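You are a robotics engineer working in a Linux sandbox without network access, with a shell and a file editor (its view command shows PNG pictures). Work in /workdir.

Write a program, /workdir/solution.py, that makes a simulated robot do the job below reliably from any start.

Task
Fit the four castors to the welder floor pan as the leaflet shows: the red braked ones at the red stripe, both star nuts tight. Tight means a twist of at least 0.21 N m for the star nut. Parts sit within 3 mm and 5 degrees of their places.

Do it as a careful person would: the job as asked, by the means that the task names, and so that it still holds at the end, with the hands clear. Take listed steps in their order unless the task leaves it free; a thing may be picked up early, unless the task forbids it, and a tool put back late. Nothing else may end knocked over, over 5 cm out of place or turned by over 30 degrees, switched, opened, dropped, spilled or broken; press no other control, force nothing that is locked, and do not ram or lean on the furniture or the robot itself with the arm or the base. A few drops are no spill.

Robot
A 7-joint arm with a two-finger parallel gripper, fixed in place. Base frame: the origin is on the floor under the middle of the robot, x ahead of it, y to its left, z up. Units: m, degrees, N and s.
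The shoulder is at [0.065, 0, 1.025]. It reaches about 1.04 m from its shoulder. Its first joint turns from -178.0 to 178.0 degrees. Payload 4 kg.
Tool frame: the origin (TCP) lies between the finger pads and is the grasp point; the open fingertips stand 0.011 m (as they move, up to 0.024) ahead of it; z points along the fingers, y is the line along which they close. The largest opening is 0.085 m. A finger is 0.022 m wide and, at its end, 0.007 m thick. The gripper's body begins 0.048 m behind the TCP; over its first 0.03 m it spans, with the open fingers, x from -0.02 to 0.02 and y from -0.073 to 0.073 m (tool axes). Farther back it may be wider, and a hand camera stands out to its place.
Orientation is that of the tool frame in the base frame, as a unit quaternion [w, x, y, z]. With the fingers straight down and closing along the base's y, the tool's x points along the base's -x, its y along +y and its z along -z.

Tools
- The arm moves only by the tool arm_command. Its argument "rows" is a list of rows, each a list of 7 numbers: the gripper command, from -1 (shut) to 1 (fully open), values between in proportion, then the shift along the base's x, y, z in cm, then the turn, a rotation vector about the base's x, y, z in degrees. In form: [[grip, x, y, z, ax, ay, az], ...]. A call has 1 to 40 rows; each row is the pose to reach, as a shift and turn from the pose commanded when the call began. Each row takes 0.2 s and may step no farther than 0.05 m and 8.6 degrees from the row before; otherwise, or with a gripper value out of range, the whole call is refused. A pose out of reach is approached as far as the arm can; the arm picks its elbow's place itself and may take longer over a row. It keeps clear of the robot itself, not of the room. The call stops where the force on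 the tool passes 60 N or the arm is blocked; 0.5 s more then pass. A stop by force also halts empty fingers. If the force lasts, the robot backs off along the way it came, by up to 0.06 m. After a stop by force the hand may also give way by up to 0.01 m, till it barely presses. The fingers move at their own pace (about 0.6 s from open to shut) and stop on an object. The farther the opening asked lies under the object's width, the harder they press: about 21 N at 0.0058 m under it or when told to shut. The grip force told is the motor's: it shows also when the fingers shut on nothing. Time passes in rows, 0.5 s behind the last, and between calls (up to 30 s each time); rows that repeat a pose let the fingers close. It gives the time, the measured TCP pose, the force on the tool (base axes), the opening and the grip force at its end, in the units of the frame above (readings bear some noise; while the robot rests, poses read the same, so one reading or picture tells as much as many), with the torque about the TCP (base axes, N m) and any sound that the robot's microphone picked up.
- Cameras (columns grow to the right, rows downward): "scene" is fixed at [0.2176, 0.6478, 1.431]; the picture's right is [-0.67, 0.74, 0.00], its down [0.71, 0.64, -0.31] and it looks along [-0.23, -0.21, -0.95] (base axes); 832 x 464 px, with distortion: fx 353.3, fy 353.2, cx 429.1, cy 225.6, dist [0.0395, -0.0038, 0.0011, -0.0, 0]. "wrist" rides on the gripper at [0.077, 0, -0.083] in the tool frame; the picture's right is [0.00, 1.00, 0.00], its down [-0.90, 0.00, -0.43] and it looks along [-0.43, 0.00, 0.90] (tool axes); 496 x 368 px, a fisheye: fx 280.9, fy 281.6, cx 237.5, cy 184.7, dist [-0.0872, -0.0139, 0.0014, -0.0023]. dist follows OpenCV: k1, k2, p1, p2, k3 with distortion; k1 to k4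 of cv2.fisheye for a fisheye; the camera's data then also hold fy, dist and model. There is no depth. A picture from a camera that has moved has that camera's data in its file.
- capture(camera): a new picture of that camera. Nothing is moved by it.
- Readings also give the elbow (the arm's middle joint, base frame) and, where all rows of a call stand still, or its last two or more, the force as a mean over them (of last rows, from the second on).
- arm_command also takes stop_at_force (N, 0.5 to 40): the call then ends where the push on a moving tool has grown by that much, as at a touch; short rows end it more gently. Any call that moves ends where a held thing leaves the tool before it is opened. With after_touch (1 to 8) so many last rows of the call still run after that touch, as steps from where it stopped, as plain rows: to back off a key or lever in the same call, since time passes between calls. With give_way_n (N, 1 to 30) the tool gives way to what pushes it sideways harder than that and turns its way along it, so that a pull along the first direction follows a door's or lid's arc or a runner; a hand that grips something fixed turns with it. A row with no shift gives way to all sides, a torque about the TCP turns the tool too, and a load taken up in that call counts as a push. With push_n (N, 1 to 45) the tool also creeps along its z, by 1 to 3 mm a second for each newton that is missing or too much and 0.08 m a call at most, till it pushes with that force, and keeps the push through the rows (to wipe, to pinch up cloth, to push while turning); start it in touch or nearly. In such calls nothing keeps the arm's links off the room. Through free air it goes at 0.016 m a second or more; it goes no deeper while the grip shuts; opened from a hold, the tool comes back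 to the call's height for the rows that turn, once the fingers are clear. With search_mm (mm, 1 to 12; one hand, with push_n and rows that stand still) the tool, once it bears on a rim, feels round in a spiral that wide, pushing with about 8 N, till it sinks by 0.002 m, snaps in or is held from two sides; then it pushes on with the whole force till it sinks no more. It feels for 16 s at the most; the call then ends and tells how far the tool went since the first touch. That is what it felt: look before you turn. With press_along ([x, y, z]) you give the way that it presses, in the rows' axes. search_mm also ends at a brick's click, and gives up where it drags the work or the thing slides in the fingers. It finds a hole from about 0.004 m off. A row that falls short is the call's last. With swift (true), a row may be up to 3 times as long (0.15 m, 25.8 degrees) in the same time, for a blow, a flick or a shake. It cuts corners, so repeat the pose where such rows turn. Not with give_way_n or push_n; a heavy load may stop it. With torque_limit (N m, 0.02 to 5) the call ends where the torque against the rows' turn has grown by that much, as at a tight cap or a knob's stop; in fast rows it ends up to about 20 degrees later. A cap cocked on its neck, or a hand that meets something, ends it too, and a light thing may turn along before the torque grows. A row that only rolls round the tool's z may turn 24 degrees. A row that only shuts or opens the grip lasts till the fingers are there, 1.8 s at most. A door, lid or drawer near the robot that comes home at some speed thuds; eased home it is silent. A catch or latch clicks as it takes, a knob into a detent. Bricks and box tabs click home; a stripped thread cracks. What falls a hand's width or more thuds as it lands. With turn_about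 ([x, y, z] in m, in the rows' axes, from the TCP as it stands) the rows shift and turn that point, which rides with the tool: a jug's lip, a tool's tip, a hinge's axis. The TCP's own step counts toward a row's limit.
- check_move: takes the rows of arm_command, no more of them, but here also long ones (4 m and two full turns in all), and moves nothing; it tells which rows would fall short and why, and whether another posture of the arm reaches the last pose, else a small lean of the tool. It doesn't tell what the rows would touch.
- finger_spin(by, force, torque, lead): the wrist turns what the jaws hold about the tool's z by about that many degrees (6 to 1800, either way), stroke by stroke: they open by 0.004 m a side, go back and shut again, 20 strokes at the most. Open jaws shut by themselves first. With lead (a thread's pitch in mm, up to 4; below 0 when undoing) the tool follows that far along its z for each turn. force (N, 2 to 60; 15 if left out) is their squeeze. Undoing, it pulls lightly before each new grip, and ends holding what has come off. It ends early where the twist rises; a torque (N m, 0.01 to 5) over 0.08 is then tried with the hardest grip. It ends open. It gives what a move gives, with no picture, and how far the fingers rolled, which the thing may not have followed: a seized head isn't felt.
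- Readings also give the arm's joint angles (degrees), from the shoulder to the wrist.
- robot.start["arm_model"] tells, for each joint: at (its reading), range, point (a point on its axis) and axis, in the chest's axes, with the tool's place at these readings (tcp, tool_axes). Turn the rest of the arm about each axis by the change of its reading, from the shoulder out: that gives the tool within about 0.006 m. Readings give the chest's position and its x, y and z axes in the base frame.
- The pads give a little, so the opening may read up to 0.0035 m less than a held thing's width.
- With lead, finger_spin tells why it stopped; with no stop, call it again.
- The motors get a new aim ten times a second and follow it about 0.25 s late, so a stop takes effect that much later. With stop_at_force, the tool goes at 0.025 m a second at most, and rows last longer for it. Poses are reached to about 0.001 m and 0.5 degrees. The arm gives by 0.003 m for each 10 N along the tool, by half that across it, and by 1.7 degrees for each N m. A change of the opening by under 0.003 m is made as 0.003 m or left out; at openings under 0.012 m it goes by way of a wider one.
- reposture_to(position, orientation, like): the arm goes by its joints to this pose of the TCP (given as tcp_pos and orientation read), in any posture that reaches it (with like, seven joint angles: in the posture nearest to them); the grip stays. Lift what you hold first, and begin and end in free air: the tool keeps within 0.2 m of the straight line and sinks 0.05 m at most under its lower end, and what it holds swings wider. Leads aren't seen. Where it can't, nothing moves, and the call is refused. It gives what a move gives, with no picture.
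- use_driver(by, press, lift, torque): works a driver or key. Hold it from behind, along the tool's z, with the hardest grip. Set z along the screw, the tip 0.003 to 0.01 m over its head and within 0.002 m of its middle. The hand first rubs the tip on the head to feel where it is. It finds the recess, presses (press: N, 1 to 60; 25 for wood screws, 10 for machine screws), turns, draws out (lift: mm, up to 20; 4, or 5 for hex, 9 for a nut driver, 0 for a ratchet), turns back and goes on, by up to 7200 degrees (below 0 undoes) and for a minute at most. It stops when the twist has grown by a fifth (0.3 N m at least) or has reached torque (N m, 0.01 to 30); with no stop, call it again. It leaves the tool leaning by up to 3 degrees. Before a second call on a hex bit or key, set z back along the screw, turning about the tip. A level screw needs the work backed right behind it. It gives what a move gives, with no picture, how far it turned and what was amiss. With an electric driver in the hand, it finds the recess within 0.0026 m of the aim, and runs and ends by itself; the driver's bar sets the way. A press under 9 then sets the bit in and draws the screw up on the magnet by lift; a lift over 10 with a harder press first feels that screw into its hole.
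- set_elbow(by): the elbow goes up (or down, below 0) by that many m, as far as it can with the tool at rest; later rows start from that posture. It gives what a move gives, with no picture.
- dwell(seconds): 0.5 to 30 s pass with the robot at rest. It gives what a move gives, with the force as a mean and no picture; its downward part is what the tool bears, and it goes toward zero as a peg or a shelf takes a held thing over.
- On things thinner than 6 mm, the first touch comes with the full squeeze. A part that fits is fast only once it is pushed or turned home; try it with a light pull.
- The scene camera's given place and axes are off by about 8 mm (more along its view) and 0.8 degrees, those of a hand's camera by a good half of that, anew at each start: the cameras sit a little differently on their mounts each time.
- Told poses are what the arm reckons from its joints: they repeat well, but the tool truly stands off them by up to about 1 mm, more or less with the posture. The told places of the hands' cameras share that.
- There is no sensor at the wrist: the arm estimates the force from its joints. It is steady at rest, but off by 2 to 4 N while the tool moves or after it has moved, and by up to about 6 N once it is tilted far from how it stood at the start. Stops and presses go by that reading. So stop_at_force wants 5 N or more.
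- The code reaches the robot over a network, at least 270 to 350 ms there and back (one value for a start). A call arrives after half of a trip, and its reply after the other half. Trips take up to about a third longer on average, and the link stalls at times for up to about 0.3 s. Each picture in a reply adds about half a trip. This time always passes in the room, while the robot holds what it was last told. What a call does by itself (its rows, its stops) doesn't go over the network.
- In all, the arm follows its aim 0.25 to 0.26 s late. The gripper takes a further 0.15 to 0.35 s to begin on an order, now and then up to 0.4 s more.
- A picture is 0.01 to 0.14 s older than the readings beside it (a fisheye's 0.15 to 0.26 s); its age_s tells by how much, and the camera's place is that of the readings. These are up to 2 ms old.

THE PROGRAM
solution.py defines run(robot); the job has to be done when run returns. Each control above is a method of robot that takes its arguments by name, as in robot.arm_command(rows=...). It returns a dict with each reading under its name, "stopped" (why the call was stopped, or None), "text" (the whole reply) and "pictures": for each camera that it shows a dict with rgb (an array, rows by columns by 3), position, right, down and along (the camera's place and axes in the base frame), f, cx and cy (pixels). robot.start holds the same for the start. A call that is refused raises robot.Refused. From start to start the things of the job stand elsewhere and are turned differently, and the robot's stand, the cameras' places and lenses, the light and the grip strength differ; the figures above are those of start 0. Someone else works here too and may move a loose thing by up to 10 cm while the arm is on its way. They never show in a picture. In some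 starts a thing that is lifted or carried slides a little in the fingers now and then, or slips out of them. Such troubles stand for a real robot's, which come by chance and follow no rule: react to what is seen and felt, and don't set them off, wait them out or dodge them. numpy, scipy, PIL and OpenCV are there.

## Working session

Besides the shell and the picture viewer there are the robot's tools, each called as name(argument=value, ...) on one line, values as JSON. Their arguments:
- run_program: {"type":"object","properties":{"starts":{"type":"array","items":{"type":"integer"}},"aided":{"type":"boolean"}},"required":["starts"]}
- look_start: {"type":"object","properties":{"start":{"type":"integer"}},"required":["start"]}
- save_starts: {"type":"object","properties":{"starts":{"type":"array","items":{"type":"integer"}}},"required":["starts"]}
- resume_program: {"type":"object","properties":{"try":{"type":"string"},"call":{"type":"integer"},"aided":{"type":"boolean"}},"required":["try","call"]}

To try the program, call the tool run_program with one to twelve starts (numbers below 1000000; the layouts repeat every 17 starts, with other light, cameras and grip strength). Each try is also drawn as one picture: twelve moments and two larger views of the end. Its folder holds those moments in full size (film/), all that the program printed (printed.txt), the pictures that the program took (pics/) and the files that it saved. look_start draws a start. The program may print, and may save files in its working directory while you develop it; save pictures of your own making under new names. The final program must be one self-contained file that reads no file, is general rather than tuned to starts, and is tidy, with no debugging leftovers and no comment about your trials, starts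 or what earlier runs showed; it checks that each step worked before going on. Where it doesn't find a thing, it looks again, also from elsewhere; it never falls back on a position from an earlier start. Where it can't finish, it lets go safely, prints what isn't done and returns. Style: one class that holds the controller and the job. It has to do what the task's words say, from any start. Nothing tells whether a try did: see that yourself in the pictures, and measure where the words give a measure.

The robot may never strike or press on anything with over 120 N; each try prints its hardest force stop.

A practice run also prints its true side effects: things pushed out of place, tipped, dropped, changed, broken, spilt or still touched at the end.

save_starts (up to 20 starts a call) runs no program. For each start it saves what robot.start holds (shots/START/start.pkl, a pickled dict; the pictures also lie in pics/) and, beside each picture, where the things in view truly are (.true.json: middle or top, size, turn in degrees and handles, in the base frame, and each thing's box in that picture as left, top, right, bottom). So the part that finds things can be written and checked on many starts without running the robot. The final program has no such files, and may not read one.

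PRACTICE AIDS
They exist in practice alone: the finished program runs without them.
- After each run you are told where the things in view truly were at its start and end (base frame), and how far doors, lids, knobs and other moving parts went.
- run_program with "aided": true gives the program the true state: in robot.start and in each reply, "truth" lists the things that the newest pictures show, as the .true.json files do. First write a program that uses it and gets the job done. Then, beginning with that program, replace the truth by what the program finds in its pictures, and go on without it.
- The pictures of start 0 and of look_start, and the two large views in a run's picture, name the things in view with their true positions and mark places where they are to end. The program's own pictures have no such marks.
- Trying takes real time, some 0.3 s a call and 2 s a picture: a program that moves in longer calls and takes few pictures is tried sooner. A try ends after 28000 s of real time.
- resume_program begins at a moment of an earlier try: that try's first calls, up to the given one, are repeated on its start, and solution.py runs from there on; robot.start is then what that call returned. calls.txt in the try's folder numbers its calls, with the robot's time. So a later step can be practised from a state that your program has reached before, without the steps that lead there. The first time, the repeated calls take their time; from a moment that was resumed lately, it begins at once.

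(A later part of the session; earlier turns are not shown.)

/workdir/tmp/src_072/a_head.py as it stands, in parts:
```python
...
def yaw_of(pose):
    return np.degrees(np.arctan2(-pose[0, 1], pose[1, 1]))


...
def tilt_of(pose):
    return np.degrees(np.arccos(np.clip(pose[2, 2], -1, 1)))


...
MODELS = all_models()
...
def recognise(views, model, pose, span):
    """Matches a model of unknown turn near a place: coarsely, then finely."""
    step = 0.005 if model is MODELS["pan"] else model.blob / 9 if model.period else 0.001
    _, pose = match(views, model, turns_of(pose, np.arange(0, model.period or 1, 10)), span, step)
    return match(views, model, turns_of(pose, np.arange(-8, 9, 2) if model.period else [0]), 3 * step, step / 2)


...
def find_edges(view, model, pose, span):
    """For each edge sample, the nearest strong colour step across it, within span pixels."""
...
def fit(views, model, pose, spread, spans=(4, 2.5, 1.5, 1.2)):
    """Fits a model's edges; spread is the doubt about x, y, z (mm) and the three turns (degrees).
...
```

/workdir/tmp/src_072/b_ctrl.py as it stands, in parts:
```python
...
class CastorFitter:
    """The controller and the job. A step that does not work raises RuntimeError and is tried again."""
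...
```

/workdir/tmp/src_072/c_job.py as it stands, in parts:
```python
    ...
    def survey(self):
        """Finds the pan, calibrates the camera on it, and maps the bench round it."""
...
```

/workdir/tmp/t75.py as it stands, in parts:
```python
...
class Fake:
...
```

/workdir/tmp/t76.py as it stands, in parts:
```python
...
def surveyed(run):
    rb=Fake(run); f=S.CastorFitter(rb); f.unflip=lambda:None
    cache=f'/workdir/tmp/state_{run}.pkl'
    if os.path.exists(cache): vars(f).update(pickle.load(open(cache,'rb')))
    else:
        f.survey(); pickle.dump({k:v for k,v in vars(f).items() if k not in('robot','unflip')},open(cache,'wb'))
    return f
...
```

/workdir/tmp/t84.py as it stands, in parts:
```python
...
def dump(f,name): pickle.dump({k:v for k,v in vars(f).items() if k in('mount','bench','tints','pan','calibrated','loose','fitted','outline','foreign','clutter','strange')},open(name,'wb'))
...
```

View /workdir/tmp/m.png

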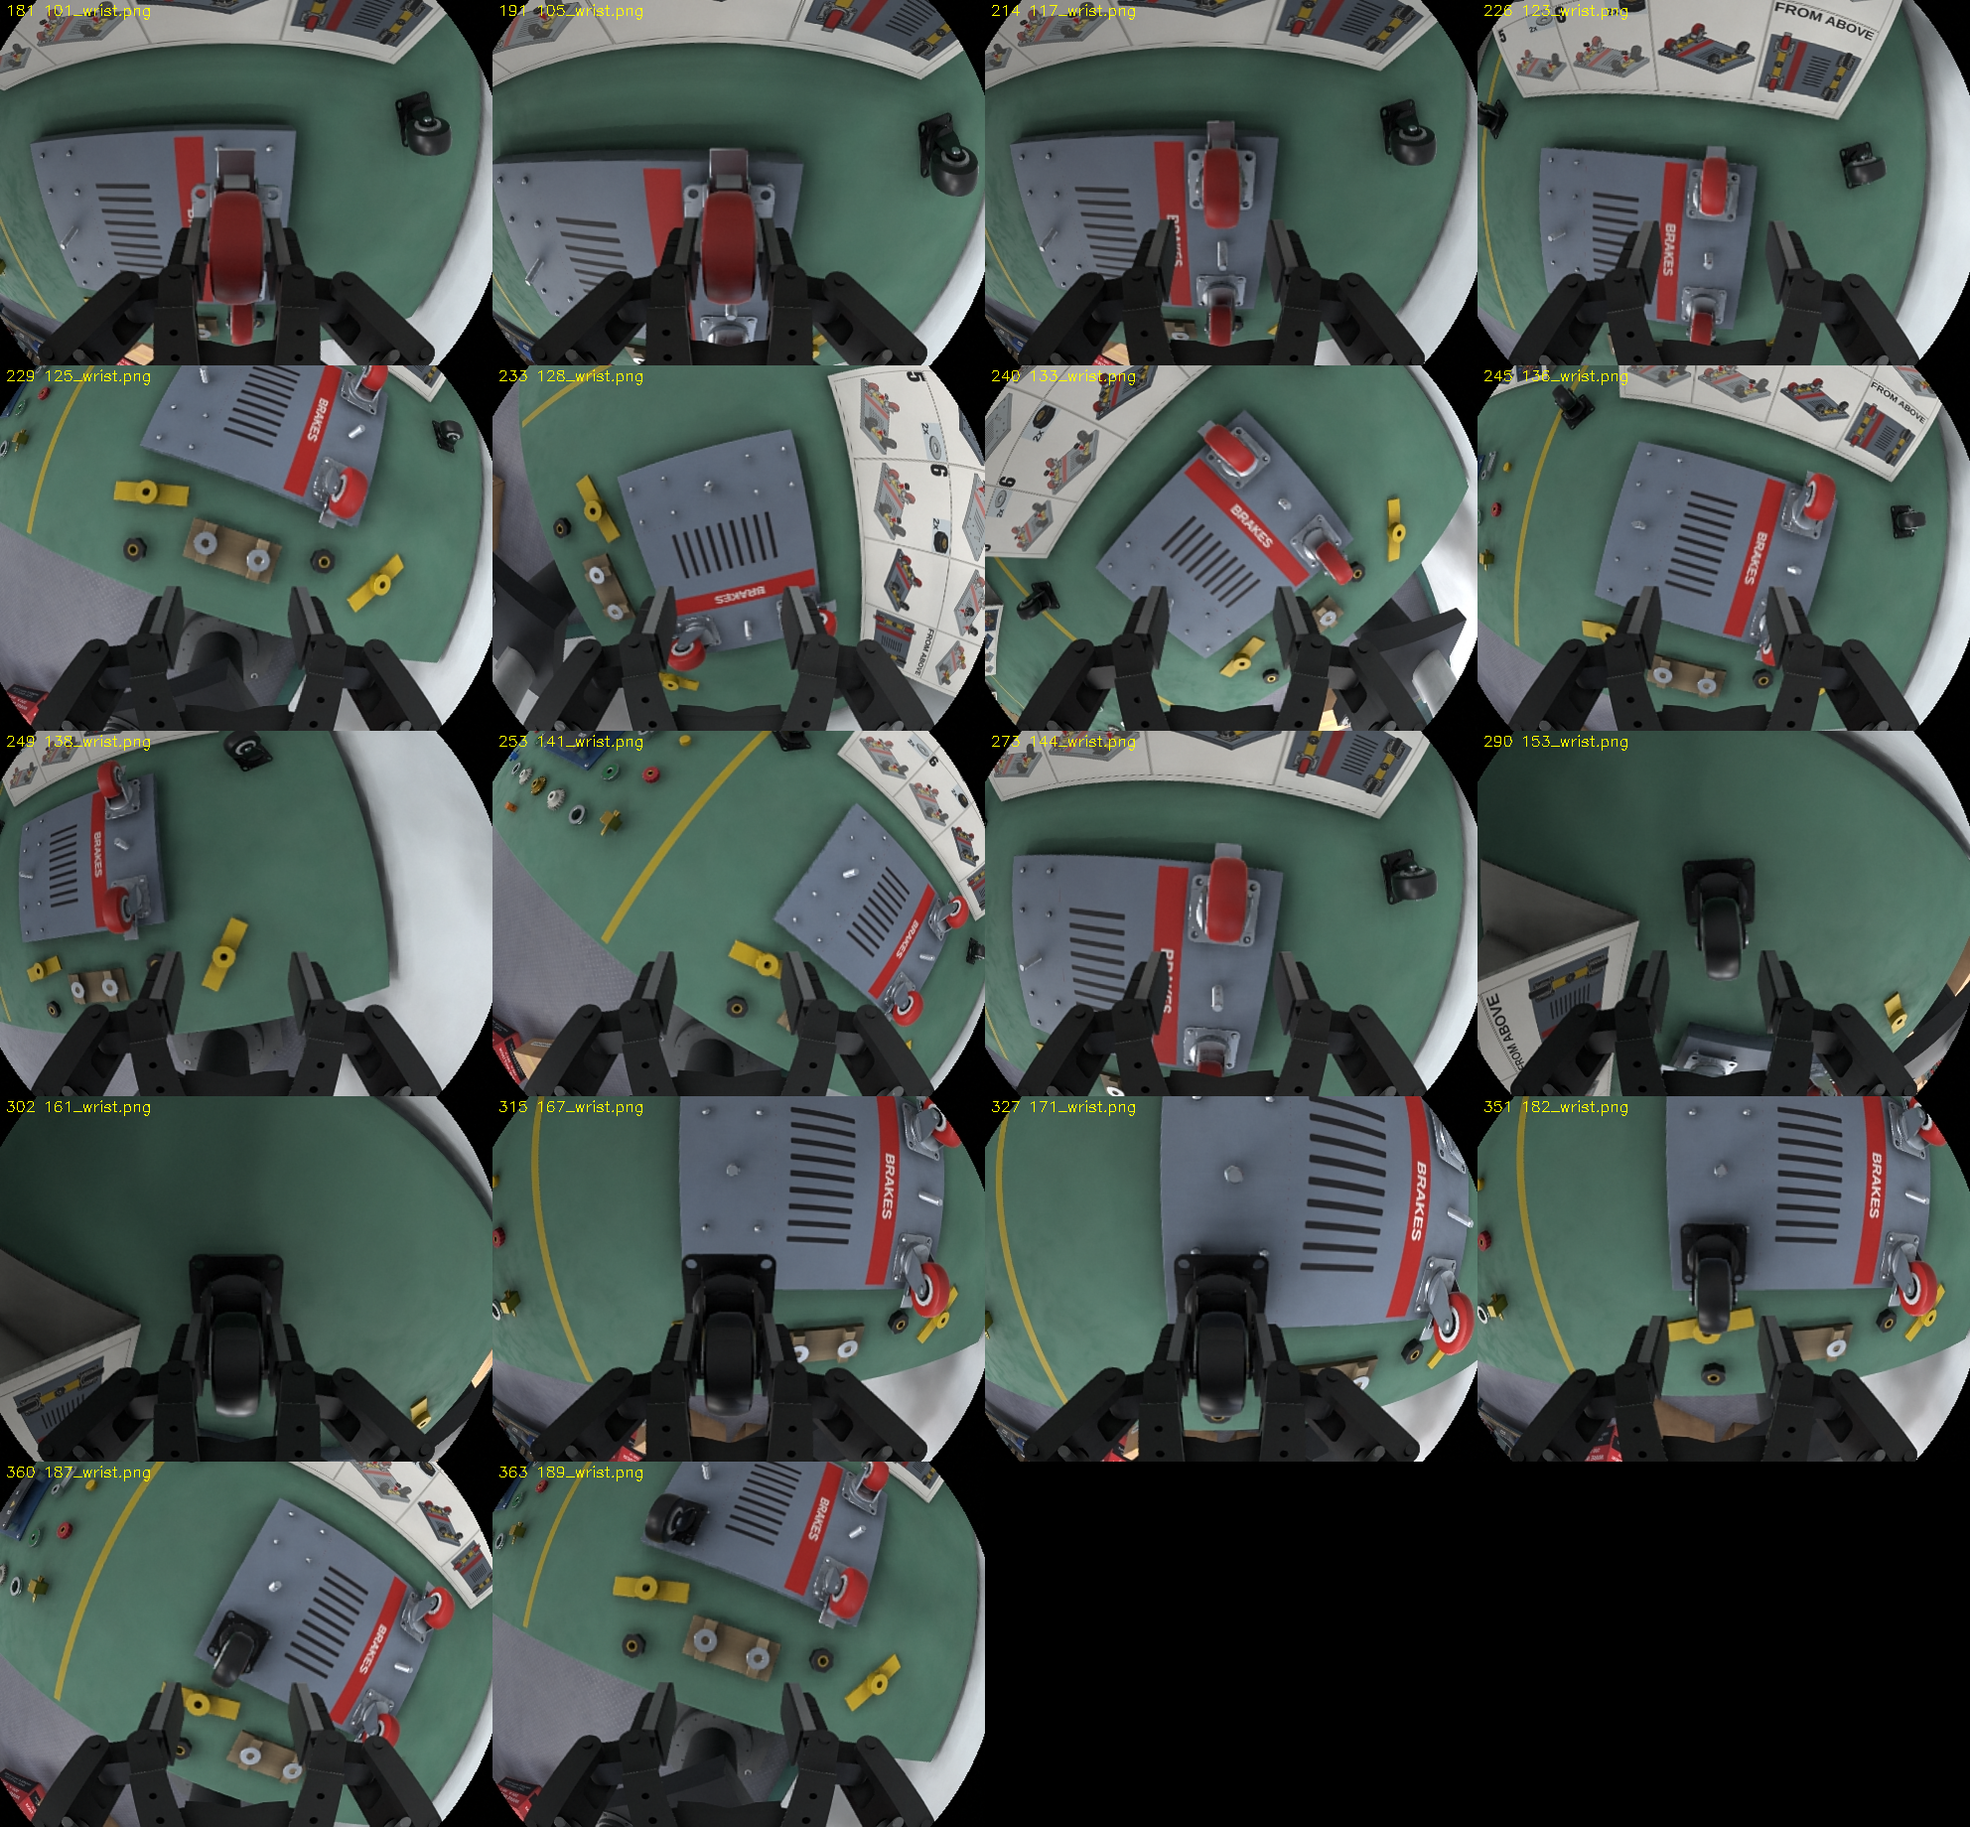

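```bash
cd /workdir; cat src/b_ctrl.py | sed -n 120,355p; sed -n 1,40p tmp/t75.py
```

```text
    if name in CASTORS and tilt > 85:           # only then does a pad come to lie flat under the plate
        hanging, middle = pose, heart - 0.0125 * direction(top)
        yield from ways((top + 90, top + 270), ENDS, 0.006, 4, cost=12, aim=middle, twists=(0,))


def lowest_tip(tool, opening):
    return place(tool, np.array([(x, 0, fingertip(opening)) for x in (-0.011, 0.011)]))[:, 2].min()


def seats(name):
    """Where the two parts of a kind belong, in the pan's frame."""
    if name in CASTORS:
        x = -STUD_X if name == "braked castor" else STUD_X
        return [frame((x, side * SEAT_Y, PAN_TOP), side * 90) for side in (-1, 1)]
    z = PAN_TOP + PLATE + {"clamp bar": 0, "washer": BOSS, "star nut": BOSS + WASHER}[name]
    return [frame((side * STUD_X, 0, z), 90 + BAR_DRAG) for side in (-1, 1)]


def alike(name, pose):
    """Poses in which the part looks the same."""
    return turns_of(pose, np.arange(0, 360, MODELS[name].period or 15))


def turning_grip(lean):
    """The hold on a star nut that sits on its washer, with the nut in the middle of the pads."""
    slope = np.sin(np.radians(lean))
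    tips = tool_frame((0, 0, 0.002 + 0.003 * slope), 0, lean)
    return tips @ frame((0.004 * slope, 0, -fingertip(WIDTHS["star nut"])))


def bears(felt):
    """Whether the torques felt in the strokes show, beyond their noise, a nut that stands more than is asked."""
    latest = np.array(felt[RUN_DOWN:])[::-1]
    beyond = np.maximum(latest - TIGHT, 0)
    return bool(np.any((np.cumsum(latest - 0.05) > 0.4) & (np.cumsum(beyond > 0) >= 2) & (np.cumsum(beyond) > 0.08)))


def leeway(name):
    """How much the opening may vary with a good hold; on a castor it does with the place of the axle on the pads."""
    return 0.007 if name in CASTORS else 0.004


def new_part(name, pose=None, **more):
    """A loose part has a pose, a held one a hold in the tool's frame, a fitted one a seat in the pan's."""
    return SimpleNamespace(**{"name": name, "pose": pose, "askew": False, "felt": [], "tight": False, **more})


class CastorFitter:
    """The controller and the job. A step that does not work raises RuntimeError and is tried again."""

    def __init__(self, robot):
        self.robot = robot
        self.mount = np.zeros(6)                # error of the wrist camera's mount
        self.skew = np.zeros(3)                 # from the tool's told place to that which the camera's implies
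        self.bench = BENCH_GUESS
        self.tints = {}
        self.pan = None
        self.calibrated = self.astray = False
        self.setbacks = 0
        self.loose, self.fitted, self.misses = [], [], []
        self.held = None
        self.last_held = None                   # where the hand last had a part
        self.outline = None                     # of the bench
        self.foreign = relief([]) > 0           # map of what else lay on it at first
        self.clutter = ~self.foreign            # the same as it is now, with all that is unseen
        self.strange = None                     # the heights of that
        self.note(robot.start)
        self.width = self.opening

    # ------------------------------------------------------------ moving

    def note(self, reply):
        self.reply = reply
        w, x, y, z = reply["orientation"]
        self.tool = frame(reply["tcp_pos"] + self.skew)
        self.tool[:3, :3] = Rotation.from_quat([x, y, z, w]).as_matrix()
        self.opening = reply["opening"]
        if self.held or self.last_held is None:
            self.last_held = self.tool[:3, 3]

    def send(self, poses, widths=None, **options):
        rows = []
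        for pose, width in zip(poses, widths or itertools.repeat(self.width)):
            grip = np.clip(2 * width / FULL_OPENING - 1, -1, 1)
            turn = Rotation.from_matrix(pose[:3, :3] @ self.tool[:3, :3].T).as_rotvec(degrees=True)
            rows.append(np.r_[grip, 100 * (pose[:3, 3] - self.tool[:3, 3]), turn].tolist())
        self.note(self.robot.arm_command(rows=rows, **options))

    def turn_to(self, target):
        """The turn about the vertical that takes the hand to the target within the wrist's range."""
        joint = self.reply["joint angles"][6]
        now = joint + wrap(twist_of(self.tool) - joint)
        change = twist_of(target) - now
        if abs(wrap(change)) < 30:
            change = wrap(change)
        return change + wrap(azimuth(wrist_of(target)) - azimuth(wrist_of(self.tool)))

    def line(self, target, turn, pace):
        start, lean, roll = self.tool[:3, 3], lean_of(self.tool), np.degrees(np.arcsin(self.tool[2, 1]))
        shift, tip = target[:3, 3] - start, lean_of(target) - lean
        count = int(np.ceil(max(np.linalg.norm(shift) / pace, np.linalg.norm([turn, tip, roll]) / TURN_STEP, 1)))
        return [tool_frame(start + shift * k, yaw_of(self.tool) + turn * k, lean + tip * k, roll * (1 - k))
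                for k in np.arange(1, count + 1) / count]

    def move(self, target, pace=0.04, rest=0, skim=False, **options):
        """A straight move; pace is the step per row, rest the number of still rows at its end."""
        while True:
            turn = self.turn_to(target)
            poses = self.line(target, turn, pace)
            poses = self.skimming(poses) if skim else poses + [target] * rest
            count = 6 if np.hypot(turn, lean_of(target) - lean_of(self.tool)) > 7 * TURN_STEP else 40
            self.send(poses[:count], **options)
            aim = poses[:count][-1]
            if self.reply["stopped"] or np.linalg.norm(aim[:3, 3] - self.tool[:3, 3]) > 0.008:
                return False
            if abs(wrap(yaw_of(aim) - yaw_of(self.tool))) > 4:
                return False
            if count >= len(poses):
                return True
            self.raise_elbow()

    def raise_elbow(self):
        """Long turns swing the elbow sideways, towards the wall; this brings it back up."""
        side = direction(azimuth(wrist_of(self.tool)) + 90)
        if abs((np.array(self.reply["elbow"]) - SHOULDER) @ side) > 0.06:
            self.note(self.robot.set_elbow(by=0.3))

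    def hub(self, z):
        """A place in the middle of the reach, towards the pan."""
        towards = self.tool if self.pan is None else self.pan
        return np.r_[SHOULDER[:2], z] + 0.5 * direction(azimuth(towards[:3, 3]))

    def unflip(self):
        """A shoulder or a wrist that is flipped over runs into its stops; this brings it back."""
        angles = self.reply["joint angles"]
        shoulder = abs(wrap(angles[0] - azimuth(wrist_of(self.tool)))) > 100
        if shoulder or abs(angles[4]) > 110:
            self.move(drawn_in(at_height(self.tool, max(self.tool[2, 3], self.bench + 0.25))), pace=0.02)
            goal = self.tuck_in() if shoulder else facing_out(self.hub(self.bench + 0.27))
            x, y, z, w = Rotation.from_matrix(goal[:3, :3]).as_quat().tolist()
            self.note(self.robot.reposture_to(position=(goal[:3, 3] - self.skew).tolist(), orientation=[w, x, y, z],
                                              like=[float(azimuth(goal[:3, 3])), 15, 0, 90, 0, 75, 0]))

    def tuck_in(self):
        """Raises the elbow out in the open and stands the upper arm upright, where it can spin clear of the mast."""
        here, hub = self.tool[:3, 3], self.hub(self.bench + 0.27)
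        outside = here + (radius(hub) - radius(here)) * direction(azimuth(hub))
        middle = (outside + hub) / 2
        inside = middle + (TUCKED - radius(middle)) * direction(azimuth(middle))
        for stop in (swung(self.tool, outside, 0), facing_out(middle), facing_out(inside)):
            self.move(stop, pace=0.02)
            self.note(self.robot.set_elbow(by=0.3))
        if abs(self.reply["joint angles"][1]) > 10:
            raise RuntimeError("the upper arm could not be stood upright")
        return facing_out(inside)

    def settle(self, target, tolerance=0.00025):
        for _ in range(3):
            if np.linalg.norm(target[:3, 3] - self.tool[:3, 3]) < tolerance:
                break
            self.move(target, rest=1)

    def jaws(self, width):
        self.width = width
        self.send([self.tool])

    # ------------------------------------------------------------ looking

    def view_of(self, camera, picture):
        tint = bench_colour(picture["rgb"])
        if tint is not None or camera not in self.tints:
            self.tints[camera] = tint if tint is not None else np.log([80.0, 115.0, 100.0])
        mount = self.mount if camera == "wrist" else np.zeros(6)
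        return make_view(picture, self.opening, mount, self.tints[camera])

    def look(self):
        reply = self.robot.capture(camera="wrist")
        view = self.view_of("wrist", reply["pictures"]["wrist"])
        self.skew = view.tool[:3, 3] - reply.get("tcp_pos", self.reply["tcp_pos"])
        self.tool = view.tool
        return view

    def overview(self):
        return self.view_of("scene", self.robot.capture(camera="scene")["pictures"]["scene"])

    def past_hand(self, view):
        """The view without the part that is held."""
        return without(view, solids(MODELS[self.held.name], view.tool @ self.held.hold)) if self.held else view

    def inland(self, tool):
        """The pose moved towards the pan until the hand is clear of what stands past the bench's ends."""
        for _ in range(20 * (self.outline is not None)):
            if at_cells(self.outline.ends, place(tool, self.hand_and_load())).any():
                tool = at_height(shifted(tool, 0.05 * (self.pan[:3, 3] - tool[:3, 3])), tool[2, 3])
        return tool

    def look_from(self, tool):
        tool = self.inland(tool)
        self.unflip()
        if not self.move(tool, rest=1) and apart(self.tool, tool) > 0.08:
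            raise RuntimeError(f"the arm did not get to its lookout ({self.reply['stopped']})")
        self.raise_elbow()
        return self.past_hand(self.look())

    def spot_pan(self, views):
        """The score and the pose of the best match for the pan."""
        model, reach, best = MODELS["pan"], distances(SHOULDER), (0.0, None)
        for guess in candidates(views, model, self.bench, (reach > 0.25) & (reach < 0.95), 10):
            if rating(best) < 0.7:
                best = max(best, recognise(best_views(views, guess[:3, 3], 2), model, guess, 0.12), key=rating)
        return best

    def calibrate(self, views):
        """Finds the wrist camera's mounting error and the pan's pose from several views of the pan."""
        model, found = MODELS["pan"], []
        for view in views:
            score, pose = recognise([view], model, self.pan, 0.035)
            pose, share, _ = fit([view], model, pose, (5, 5, 8, 1, 1, 2), spans=(4, 3, 2, 1.5))
            if score > 0.6 and share > 0.6:
                found.append(find_edges(view, model, pose, 1.5))
        if len(found) < 3:
            raise RuntimeError("the pan was not seen well enough to calibrate the camera")

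        def errors(values):
            pose = frame(values[6:9], np.degrees(values[9]))
            for f in found:
                remount(f.view, values[:6])
            return np.concatenate([edge_errors(f, pose) for f in found] + [values[:6] / 0.01])
        values = np.r_[self.mount, self.pan[:3, 3], np.radians(yaw_of(self.pan))]
        for scale in (5.0, 0.5):
            values = least_squares(errors, values, loss="soft_l1", f_scale=scale, x_scale=1e-3).x
        self.mount, self.pan, self.bench = values[:6], frame(values[6:9], np.degrees(values[9])), values[8]
        for view in views:
            remount(view, self.mount)
            view.clear = clear_pixels(view)

# smoke test of the final file on stored pictures, with a robot that goes exactly where it is told
import sys,json,pickle,glob,traceback; sys.path.insert(0,'/workdir')
import numpy as np, cv2, solution as S
from scipy.spatial.transform import Rotation as R
def load(path):
    pic=json.load(open(path+'.json')); pic['rgb']=cv2.imread(path+'.png')[...,::-1].copy(); return pic
class Fake:
    class Refused(Exception): pass
    def __init__(s,run):
        s.start=pickle.load(open('/workdir/shots/100/start.pkl','rb')); s.r={k:v for k,v in s.start.items() if k!='pictures'}; s.r['stopped']=None
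        s.pics={c:[p[:-4] for p in sorted(glob.glob(f'/workdir/runs/{run}/pics/*_{c}.png'))][1:] for c in ('scene','wrist')}; s.n=0
    def capture(s,camera):
        pic=load(s.pics[camera].pop(0)); r=dict(s.r); r['pictures']={camera:pic}
        if camera=='wrist':
            v=S.make_view(pic,0.085,np.zeros(6),np.log([80.,115,100])); x,y,z,w=R.from_matrix(v.tool[:3,:3]).as_quat()
            s.r['tcp_pos']=list(v.tool[:3,3]); s.r['orientation']=[w,x,y,z]; r.update(tcp_pos=s.r['tcp_pos'])
        return r
    def arm_command(s,rows,**o):
        row=np.array(rows[-1]); w,x,y,z=s.r['orientation']; q=(R.from_rotvec(row[4:],degrees=True)*R.from_quat([x,y,z,w])).as_quat()
        s.r=dict(s.r,tcp_pos=list(np.array(s.r['tcp_pos'])+row[1:4]/100),orientation=[q[3],*q[:3]],opening=(row[0]+1)/2*0.085 if row[0]>-1 else s.grip); s.n+=1
        return s.r
    def set_elbow(s,by): return s.r
    def reposture_to(s,**k): return s.r
if __name__=='__main__':
    rb=Fake('034_start72'); rb.grip=0.030; f=S.CastorFitter(rb); f.unflip=lambda:None
    f.survey(); print([(p.name,p.pose[:2,3].round(3)) for p in f.loose])
    f.fit_one('braked castor'); print(f.left_to_do())
    for name in S.ORDER[1:]:
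        print(name,[round(f.plan_fitting(p).cost,1) for p in f.lying(name)])
    p=f.lying('plain castor')[0]; p.askew=True; print(f.plan_righting(p)[0].width)
    nut=S.new_part('star nut',seat=S.seats('star nut')[0]); nut.pose=f.pan@nut.seat; print(f.plan_strokes(nut)[1])
    for fn in (lambda:f.recover(), lambda:f.hunt('star nut',[f.look()]), lambda:f.withdraw()):
        try: fn(); print('ok')
        except RuntimeError as e: print('runtime',e)
```

```bash
cd /workdir; grep -n "^def \|^MODELS\|^class " src/a_head.py src/b_ctrl.py | cut -d: -f2- | tr '\n' ';' | cut -c1-5000; echo; grep -n "^def find_edges" -A125 src/a_head.py | cut -d- -f2-
```

```text
66:def frame(position=(0, 0, 0), yaw=0.0, pitch=0.0, roll=0.0):;73:def tool_frame(position, heading, lean=0.0, roll=0.0):;78:def shifted(pose, by):;82:def place(pose, points):;86:def yaw_of(pose):;90:def lean_of(tool):;94:def tilt_of(pose):;98:def wrap(angle, period=360.0):;102:def direction(angle):;106:def azimuth(position):;110:def radius(position):;114:def apart(one, other):;118:def ramp(value, zero, one):;122:def rating(entry):;127:def fingertip(opening):;134:def box(xs, ys, zs):;138:def lattice(xs, ys, zs, step=8):;142:def drum(size, zs, x=0, y=0):;147:def axle_drum(size, ys):;151:def rim(size, zs, x=0, y=0, inward=False, count=32):;159:def border(xs, ys, zs, step, corner):;169:def castor_model(body, tyre, pedal):;189:def all_models():;230:MODELS = all_models();233:def hand_points(opening):;245:def hand_solids(opening):;257:def project(view, points):;276:def sample(image, pixels, how=cv2.INTER_LINEAR):;281:def remount(view, mount):;287:def clear_pixels(view):;297:def bench_colour(rgb):;304:def colour_maps(rgb, bench):;324:def level_grid(middle, z, cells, step):;330:def sharpness(view, points):;336:def draw(view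, model, pose, middle, cells, step):;349:def match(views, model, poses, span, step, shown=0.5):;390:def heart_of(model, pose):;394:def foot_of(model, pose):;398:def turns_of(pose, angles):;402:def best_views(views, point, count):;410:def recognise(views, model, pose, span):;417:def identify(views, model, spot, floors):;433:def refine(views, model, pose, floor):;445:def edge_points(view, model, pose):;457:def find_edges(view, model, pose, span):;486:def edge_errors(found, pose):;491:def cover(view, pieces):;499:def solids(model, pose):;503:def without(view, pieces):;508:def bleached(view, pieces, level):;515:def outside(view, pieces):;519:def nudged(pose, change):;526:def fit(views, model, pose, spread, spans=(4, 2.5, 1.5, 1.2)):;548:def fit_level(view, model, pose, doubt, turn):;556:def bettered(first, others, enough):;565:def make_view(picture, opening, mount, bench):;582:def bench_grid(z):;586:def distances(point):;591:def cells_of(points):;596:def at_cells(chart, points):;601:def grown(chart, by):;606:def relief(pieces):;614:def bench_colours(views, z):;623:def bench_plan(green, z):;640:def mosaic(views, colour, grid):;650:def rings(views, middle, span):;664:def candidates(views, model, z, where, count, doubt=0.0):;5:def wrist_of(tool):;9:def stretch(tool):;13:def bend_of(tool):;22:def twist_of(tool):;27:def drawn_in(tool, limit=0.69):;38:def aimed(point, distance, twist, lean):;44:def swung(tool, position, most):;50:def facing_out(position):;55:def at_height(pose, z):;59:def grips(name, underneath):;84:def righting_grips(name, pose, floor):;125:def lowest_tip(tool, opening):;129:def seats(name):;138:def alike(name, pose):;143:def turning_grip(lean):;150:def bears(felt):;157:def leeway(name):;162:def new_part(name, pose=None, **more):;167:class CastorFitter:;

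457:def find_edges(view, model, pose, span):
    """For each edge sample, the nearest strong colour step across it, within span pixels."""
    points, twins, numbers = edge_points(view, model, pose)
    normals = np.c_[model.edges[numbers, 2:4], 0 * numbers]
    pixels = project(view, place(pose, points))
    along = project(view, place(pose, points + 1e-4 * np.cross(UP, normals))) - pixels
    along /= np.linalg.norm(along, axis=1, keepdims=True)
    across = np.c_[-along[:, 1], along[:, 0]]
    offsets = np.arange(-span - 1.5, span + 1.55, 0.25)
    line = pixels[:, None] + across[:, None] * offsets[None, :, None]
    profile = sum(sample(view.light, line + k * along[:, None], cv2.INTER_CUBIC) for k in (-1, 0, 1)) / 3
    profile = profile / (profile.mean(1, keepdims=True).clip(0) + 0.15) ** 0.65 @ TONE_MIX.T * 0.38
    steps = np.linalg.norm(profile[:, 8:] - profile[:, :-8], axis=-1)
    offsets = offsets[4:-4]
    peak = np.argmax((steps * np.exp(-0.5 * (offsets / (1.2 * span)) ** 2))[:, 2:-2], 1) + 2
    before, at, after = (steps[np.arange(len(peak)), peak + k] for k in (-2, 0, 2))
    bend = np.minimum(before - 2 * at + after, -1e-6)
    offset = offsets[peak] + 0.5 * np.clip(0.5 * (before - after) / bend, -1, 1)
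    shown = sample(view.clear, line).min(1) > 0.5
    for screen in solids(model, pose)[model.screens]:
        higher = screen[:, 2].max() - pose[2, 3] > points[:, 2] + 0.002
        for probe in (points + 0.0012 * normals, points + 0.0002 * normals):
            shown &= ~higher | (sample(cover(view, [screen]), project(view, place(pose, probe))[None])[0] < 0.5)
    good = shown & (at > 0.06) & (at >= before) & (at >= after)
    return SimpleNamespace(view=view, points=np.stack([points[good], twins[good]]), across=across[good],
                           pixels=(pixels + across * offset[:, None])[good], weights=ramp(at[good], 0.0, 0.25),
                           numbers=numbers[good], shown=len(set(numbers[shown])))


def edge_errors(found, pose):
    own, twin = ((project(found.view, place(pose, found.points)) - found.pixels) * found.across).sum(-1)
    return np.where(np.abs(own) < np.abs(twin), own, twin) * found.weights


def cover(view, pieces):
    """1 where the view shows any of the given point sets' hulls."""
    canvas = np.zeros(view.rgb.shape[:2], np.uint8)
    for points in pieces:
        cv2.fillConvexPoly(canvas, cv2.convexHull(np.rint(project(view, points)).astype(np.int32)), 1)
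    return canvas.astype(np.float32)


def solids(model, pose):
    return [place(pose, piece[1]) for piece in model.pieces]


def without(view, pieces):
    """The view with these solids blanked out."""
    return SimpleNamespace(**{**vars(view), "clear": view.clear * outside(view, pieces)})


def bleached(view, pieces, level):
    """The view with every colour's share set to a level where these solids are."""
    free = outside(view, pieces)
    maps = {colour: level + free * (share - level) for colour, share in view.maps.items()}
    return SimpleNamespace(**{**vars(view), "maps": maps})


def outside(view, pieces):
    return 1 - cv2.dilate(cover(view, pieces), np.ones((5, 5), np.uint8))


def nudged(pose, change):
    """The pose moved (m) and turned (radians) in its own axes."""
    step = frame(change[:3])
    step[:3, :3] = Rotation.from_rotvec(change[3:]).as_matrix()
    return pose @ step


def fit(views, model, pose, spread, spans=(4, 2.5, 1.5, 1.2)):
    """Fits a model's edges; spread is the doubt about x, y, z (mm) and the three turns (degrees).

    Gives the pose, the share of the edge samples in view that agree with it, and the strength of these."""
    spread = np.r_[np.multiply(spread[:3], MM), np.radians(spread[3:])]
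    change = np.zeros(6)
    for span in spans:
        now = nudged(pose, change * spread)
        found = [find_edges(view, model, now, span) for view in views]

        def errors(values):
            tried = nudged(pose, values * spread)
            pixels = np.concatenate([edge_errors(f, tried) for f in found]) / (0.3 * span)
            return np.r_[0.5 * np.sign(pixels) * np.sqrt(np.log1p(pixels ** 2)), values]
        change = least_squares(errors, change, max_nfev=25).x
    pose = nudged(pose, change * spread)
    strengths = np.zeros((len(found), len(model.edges)))
    for row, f in zip(strengths, found):
        np.maximum.at(row, f.numbers, f.weights * (np.abs(edge_errors(f, pose)) < 0.8 * f.weights))
    return pose, np.count_nonzero(strengths) / max(1, sum(f.shown for f in found)), np.sum(strengths ** 2)


def fit_level(view, model, pose, doubt, turn):
    """Fits a part that lies level at a known height, from ever more turned guesses; doubt in mm, turn in degrees."""
    spread = (doubt, doubt, 0.02, 0.02, 0.02, turn if model.period else 0.02)
    guesses = turns_of(pose, sorted(range(-42, 43, 6), key=abs) if model.period else [0])
    others = (fit([view], model, guess, spread) for guess in guesses)
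    return bettered(fit([view], model, pose, spread, (2.5, 1.5, 1.2)), others, 0.65)


def bettered(first, others, enough):
    """The first fit, unless another is clearly stronger; no more are made once enough of the edges agree."""
    best = first
    while best[1] < enough and (other := next(others, None)):
        if other[1] > 0.6 * first[1] and other[2] > best[2]:
            best = other
    return best if best[2] > 1.2 * first[2] + 5 else first


def make_view(picture, opening, mount, bench):
    """A picture with its camera's data, its colour maps and the tool pose that goes with it."""
    u, _, v = np.linalg.svd(np.array([picture["right"], picture["down"], picture["along"]], float))
    view = SimpleNamespace(
        rgb=picture["rgb"], tool=frame(picture["position"]), opening=opening, told_axes=u @ v,
        told_position=np.array(picture["position"], float), fisheye=picture.get("model") == "fisheye",
        focal=(picture["f"], picture.get("fy", picture["f"])), centre=(picture["cx"], picture["cy"]),
        dist=np.array(picture.get("dist", np.zeros(5)), float))
    view.tool[:3, :3] = view.told_axes.T @ CAMERA_AXES
    view.tool = view.tool @ frame(-CAMERA_IN_TOOL)
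    remount(view, mount)
    view.clear = clear_pixels(view)
    view.maps = colour_maps(view.rgb, bench)
    view.light = np.float32(np.minimum(view.rgb / np.exp(bench), 2.2) ** 1.4)   # so scaled, blur hardly shifts edges
    return view


def bench_grid(z):
```

```bash
cd /workdir/tmp; export OMP_NUM_THREADS=1 OPENBLAS_NUM_THREADS=1; cat > t91.py <<'EOF'
from t76 import *
np.set_printoptions(precision=4,suppress=True,linewidth=160)
run=sys.argv[1]
f=surveyed(run)
print('pan',f.pan[:3,3],S.yaw_of(f.pan),'bench',f.bench,'mount',f.mount[:3]*1000,np.degrees(f.mount[3:]))
for p in f.loose: print(p.name,p.pose[:3,3],round(S.yaw_of(p.pose),1))
EOF
time python t91.py 072_start261; cat t84.py | head -30
```

```text
pan [0.3618 0.4799 0.7211] 132.87699423334382 bench 0.7211267348994208 mount [-3.6932 -3.9326 -6.7966] [ 0.1923 -0.2086  0.4897]
braked castor [0.501  0.301  0.7211] -166.0
braked castor [0.213  0.627  0.7211] 174.0
plain castor [0.288  0.767  0.7211] 100.0
plain castor [0.629  0.367  0.7211] 158.0
clamp bar [0.3849 0.2374 0.7211] 10.0
clamp bar [0.1876 0.4488 0.7211] 146.0
washer rest [0.2433 0.35   0.7211] 136.0
star nut [0.3285 0.296  0.7211] -0.0
from t76 import *
np.set_printoptions(precision=3,suppress=True)
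def dump(f,name): pickle.dump({k:v for k,v in vars(f).items() if k in('mount','bench','tints','pan','calibrated','loose','fitted','outline','foreign','clutter','strange')},open(name,'wb'))
def overlay(vs,model,pose):
    ims=[]
    for v in vs:
        c=S.project(v,S.heart_of(model,pose)).astype(int)
        im=cv2.resize(v.rgb,None,fx=3,fy=3,interpolation=cv2.INTER_CUBIC).copy()
        for s in S.solids(model,pose)[:6]:
            cv2.polylines(im,[cv2.convexHull(np.rint(S.project(v,s)*3+1).astype(np.int32))],True,(255,0,255),1)
        im=cv2.copyMakeBorder(im,240,240,240,240,cv2.BORDER_CONSTANT)
        ims.append(im[max(0,c[1]*3):max(0,c[1]*3)+480,max(0,c[0]*3):max(0,c[0]*3)+480])
    return np.hstack(ims)
if __name__=='__main__':
    run='064_start256'; f=surveyed(run)
    print([(p.name[:6],p.pose[:2,3].round(3).tolist()) for p in f.loose])
    f.loose=[p for p in f.loose if p.name not in S.CASTORS]
    f.fitted=[S.new_part('braked castor',seat=s) for s in S.seats('braked castor')]
    f.fitted+=[S.new_part('plain castor',seat=min(S.seats('plain castor'),key=lambda s:np.linalg.norm((f.pan@s)[:2,3]-[.42,.489])))]
    views=views_at(f,run,551,590); print(len(views),f.track_pan(views[4])); dump(f,'dev_256.pkl'); f.take_stock(views)
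    print([(p.name[:6],p.pose[:2,3].round(3).tolist()) for p in f.loose])
    ims=[]
    for t0,t1,spot in ((610,630,(0.195,0.72)),(645,662,(0.2,0.735)),(685,704,None)):
        vs=views_at(f,run,t0,t1); it=iter(vs); f.look_from=lambda tool: next(it)
        if spot is None:
            spot=np.mean([ (v.position+v.axes[2]*((f.bench+0.03-v.position[2])/v.axes[2][2]))[:2] for v in vs],0)
        p=f.inspect('plain castor',np.array([*spot,f.bench])); print(spot,p.score,p.askew,S.heart_of(S.MODELS[p.name],p.pose),S.tilt_of(p.pose),S.yaw_of(p.pose),p.pose[:3,2],p.pose[:3,3])
        ims.append(overlay(vs,S.MODELS[p.name],p.pose))
        f.loose.append(p); f.map_clutter()
        g,end=f.plan_righting(p); print('righting',g and (g.width,g.cost,S.lean_of(g.tool),g.end))
real	0m48.359s
user	0m46.041s
sys	0m2.792s
```

```bash
cd /workdir/tmp; export OMP_NUM_THREADS=1 OPENBLAS_NUM_THREADS=1; cat > t92.py <<'EOF'
from t76 import *
np.set_printoptions(precision=4,suppress=True,linewidth=160)
run=sys.argv[1]
rb=Fake(run); f=S.CastorFitter(rb); f.unflip=lambda:None
class Stop(Exception): pass
def cal(views):
    print('guess',f.pan[:3,3],S.yaw_of(f.pan))
    model=S.MODELS['pan']; ims=[]
    for view in views:
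        score,pose=S.recognise([view],model,f.pan,0.035)
        p2,share,st=S.fit([view],model,pose,(5,5,8,1,1,2),spans=(4,3,2,1.5))
        e=S.find_edges(view,model,p2,1.5)
        print(round(score,2),pose[:3,3],round(S.yaw_of(pose),1),'->',p2[:3,3],round(S.yaw_of(p2),1),round(S.tilt_of(p2),1),round(share,2),round(st),len(e.pixels),e.shown)
        im=cv2.resize(view.rgb,None,fx=1.3,fy=1.3,interpolation=cv2.INTER_CUBIC)[...,::-1].copy()
        for x,y in e.pixels: cv2.circle(im,(int(x*1.3+.5),int(y*1.3+.5)),1,(0,255,255),-1)
        ims.append(im)
    ims.append(np.zeros_like(ims[0]))
    cv2.imwrite('m.png',np.vstack([np.hstack(ims[i:i+3]) for i in (0,3,6)]))
    raise Stop
f.calibrate=cal
try: f.survey()
except Stop: pass
EOF
time python t92.py 072_start261; sed -n 189,212p ../src/a_head.py; sed -n 281,286p ../src/a_head.py; sed -n 410,416p ../src/a_head.py
```

```text
guess [0.3625 0.4825 0.73  ] 132.0
0.73 [0.36  0.475 0.73 ] 132.0 -> [0.3655 0.475  0.7197] 132.9 1.6 0.52 193 207 382
0.7 [0.365  0.4825 0.73  ] 132.0 -> [0.3679 0.4756 0.7216] 131.6 1.6 0.51 179 193 364
0.76 [0.36   0.4775 0.73  ] 132.0 -> [0.3625 0.4765 0.7137] 132.4 0.3 1.0 387 388 389
0.67 [0.3575 0.475  0.73  ] 132.0 -> [0.356  0.4755 0.7308] 132.4 0.1 0.33 105 111 318
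0.71 [0.3575 0.4775 0.73  ] 132.0 -> [0.3559 0.4773 0.7161] 132.4 0.1 0.95 351 373 373
0.75 [0.3575 0.4775 0.73  ] 132.0 -> [0.3599 0.4796 0.7194] 131.8 3.0 0.53 198 218 381
0.76 [0.3625 0.4675 0.73  ] 132.0 -> [0.3623 0.4772 0.7151] 132.4 0.5 0.99 382 417 392
0.77 [0.3475 0.4775 0.73  ] 132.0 -> [0.3565 0.4746 0.7204] 132.9 1.2 0.63 216 250 351
def all_models():
    """Each model has coloured convex pieces in the order of drawing, edge samples, a key colour (in a blob of
    a certain size, at key_z), a heart, the period of its turn, the pieces that may screen its edges, and the
    pitch and roll of the ways in which it may come to rest."""
    stripe, slot_x = ((-57.95, -34.92), (-95.07, 95.07)), (-9.2, 46.48)
    slots = [(slot_x, (13.34 * k - 0.94, 13.34 * k + 3.62)) for k in range(-4, 5)]
    top = (PAN_TOP / MM,) * 2
    pan = SimpleNamespace(
        pieces=[("grey", box((-130, 130), (-100, 100), (0, top[0]))), ("red", box(*stripe, top))]
        + [("any", box(slot_x, (-55, 58), top))]
        + [("any", drum(4, (top[0], STUD_TOP / MM), x)) for x in (-STUD_X / MM, STUD_X / MM)],
        edges=np.vstack([border((-130, 130), (-100, 100), (0, top[0]), 6, 3), border(*stripe, top, 4, 2)]
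                        + [border(*slot, top, 7, 2) for slot in slots]),
        key="red", heart=(0, 0, PAN_TOP), key_z=PAN_TOP, blob=0.02, period=360, height=PAN_TOP, screens=slice(3, 5))
    bar = SimpleNamespace(
        pieces=[("yellow", box((-45.5, 45.5), (-11, 11), (0, 4))), ("yellow", drum(13, (0, 17))),
                ("dark", drum(3.6, (17,)), UP), ("dark", drum(3.6, (0,)), -UP)],
        edges=np.vstack([border((-45.5, 45.5), (-11, 11), (0, 4), 1.5, 1), rim(4.4, (17, 17), inward=True),
                         rim(13, (17, 17))]),
        key="yellow", heart=(0, 0, 0.0085), key_z=0.008, blob=0.022, period=180, height=BOSS, screens=slice(1, 2),
        rests=[(0, 0), (0, 90)])
    rest = SimpleNamespace(
        pieces=[("wood", box((-50, 50), (-22, 22), (0, 5)))]
        + [("wood", box((x - 6, x + 6), (-22, 22), (5, 15))) for x in (-29, 29)]
def remount(view, mount):
    """Sets the camera's place from its told place and the error of its mount."""
    view.position = view.told_position + mount[:3] @ view.told_axes
    view.axes = Rotation.from_rotvec(mount[3:]).as_matrix() @ view.told_axes


def recognise(views, model, pose, span):
    """Matches a model of unknown turn near a place: coarsely, then finely."""
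    step = 0.005 if model is MODELS["pan"] else model.blob / 9 if model.period else 0.001
    _, pose = match(views, model, turns_of(pose, np.arange(0, model.period or 1, 10)), span, step)
    return match(views, model, turns_of(pose, np.arange(-8, 9, 2) if model.period else [0]), 3 * step, step / 2)


real	0m15.404s
user	0m13.750s
sys	0m1.646s
```

View /workdir/tmp/m.png

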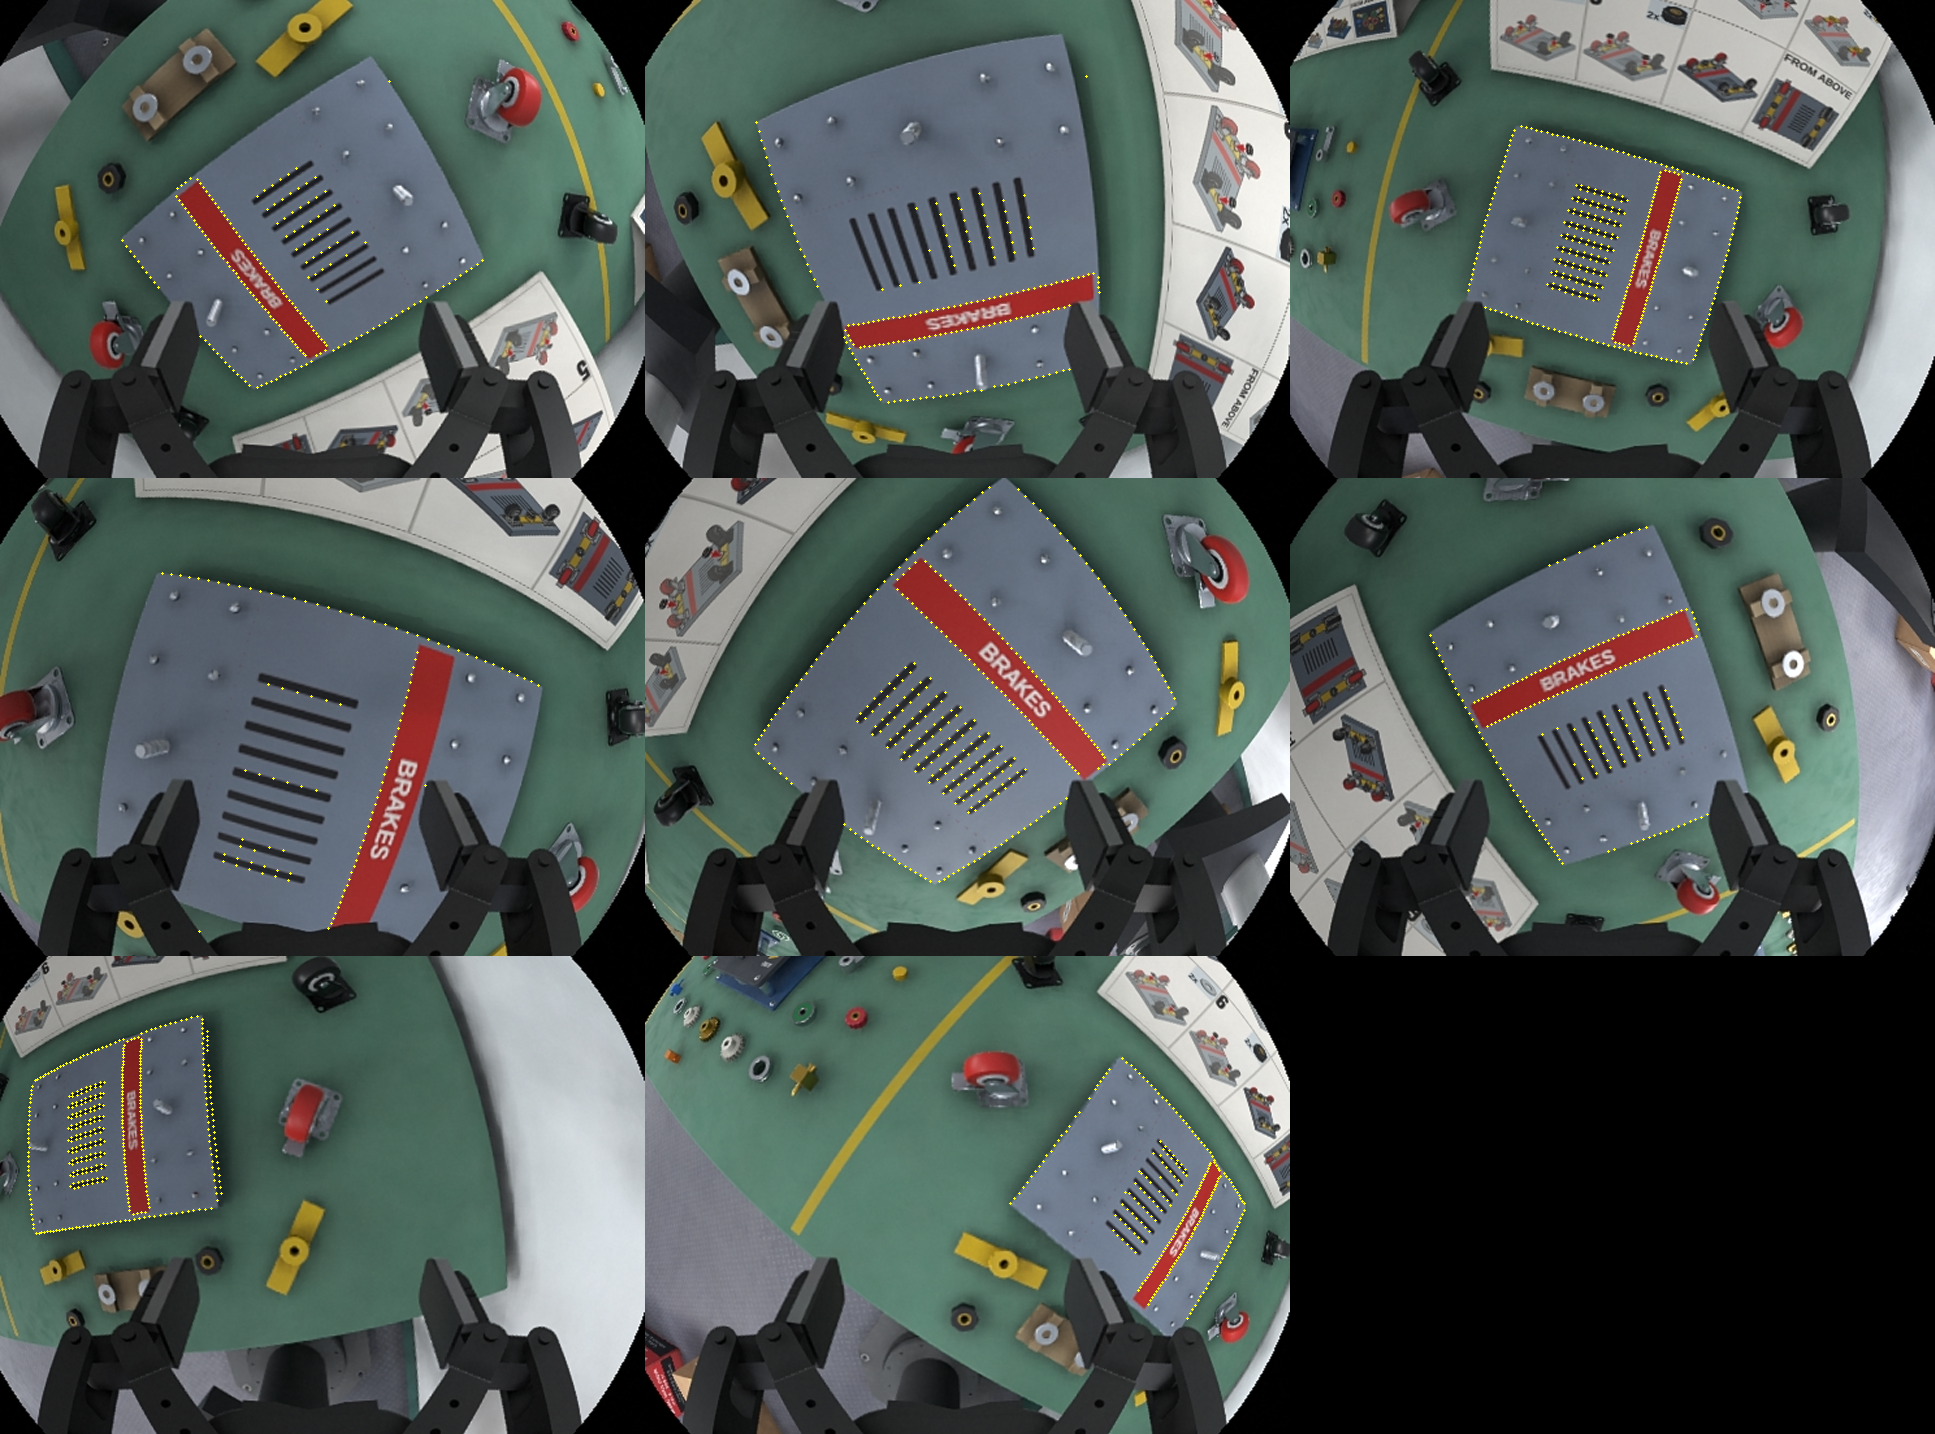

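```bash
cd /workdir/tmp; export OMP_NUM_THREADS=1 OPENBLAS_NUM_THREADS=1; ls ../runs | grep -E "^(037|038|039|047|064|072)_" | wc -l; cat > t93.py <<'EOF'
# cache the calibration pictures and the pan guess of each run
from t76 import *
runs=[r for r in sorted(os.listdir('/workdir/runs')) if r[:3] in ('037','038','039','047','064','072')][int(sys.argv[1])::2]
class Stop(Exception): pass
for run in runs:
    rb=Fake(run); f=S.CastorFitter(rb); f.unflip=lambda:None; n=len(rb.pics['wrist']); names=sorted(rb.pics['wrist'],key=lambda p:int(p.split('/')[-1].split('_')[0])); rb.pics['wrist']=list(names)
    rb.pics['scene'].sort(key=lambda p:int(p.split('/')[-1].split('_')[0]))
    def cal(views):
        used=n-len(rb.pics['wrist'])
        pickle.dump((names[used-len(views):used],f.pan),open(f'cal/{run}.pkl','wb')); raise Stop
    f.calibrate=cal
    try: f.survey()
    except Stop: pass
    except Exception as e: print(run,e)
EOF
mkdir -p cal; time (python t93.py 0 & python t93.py 1; wait); ls cal | wc -l
```

```text
72
047_start240 pop from empty list
71
real	3m22.465s
user	5m38.864s
sys	0m36.826s
```

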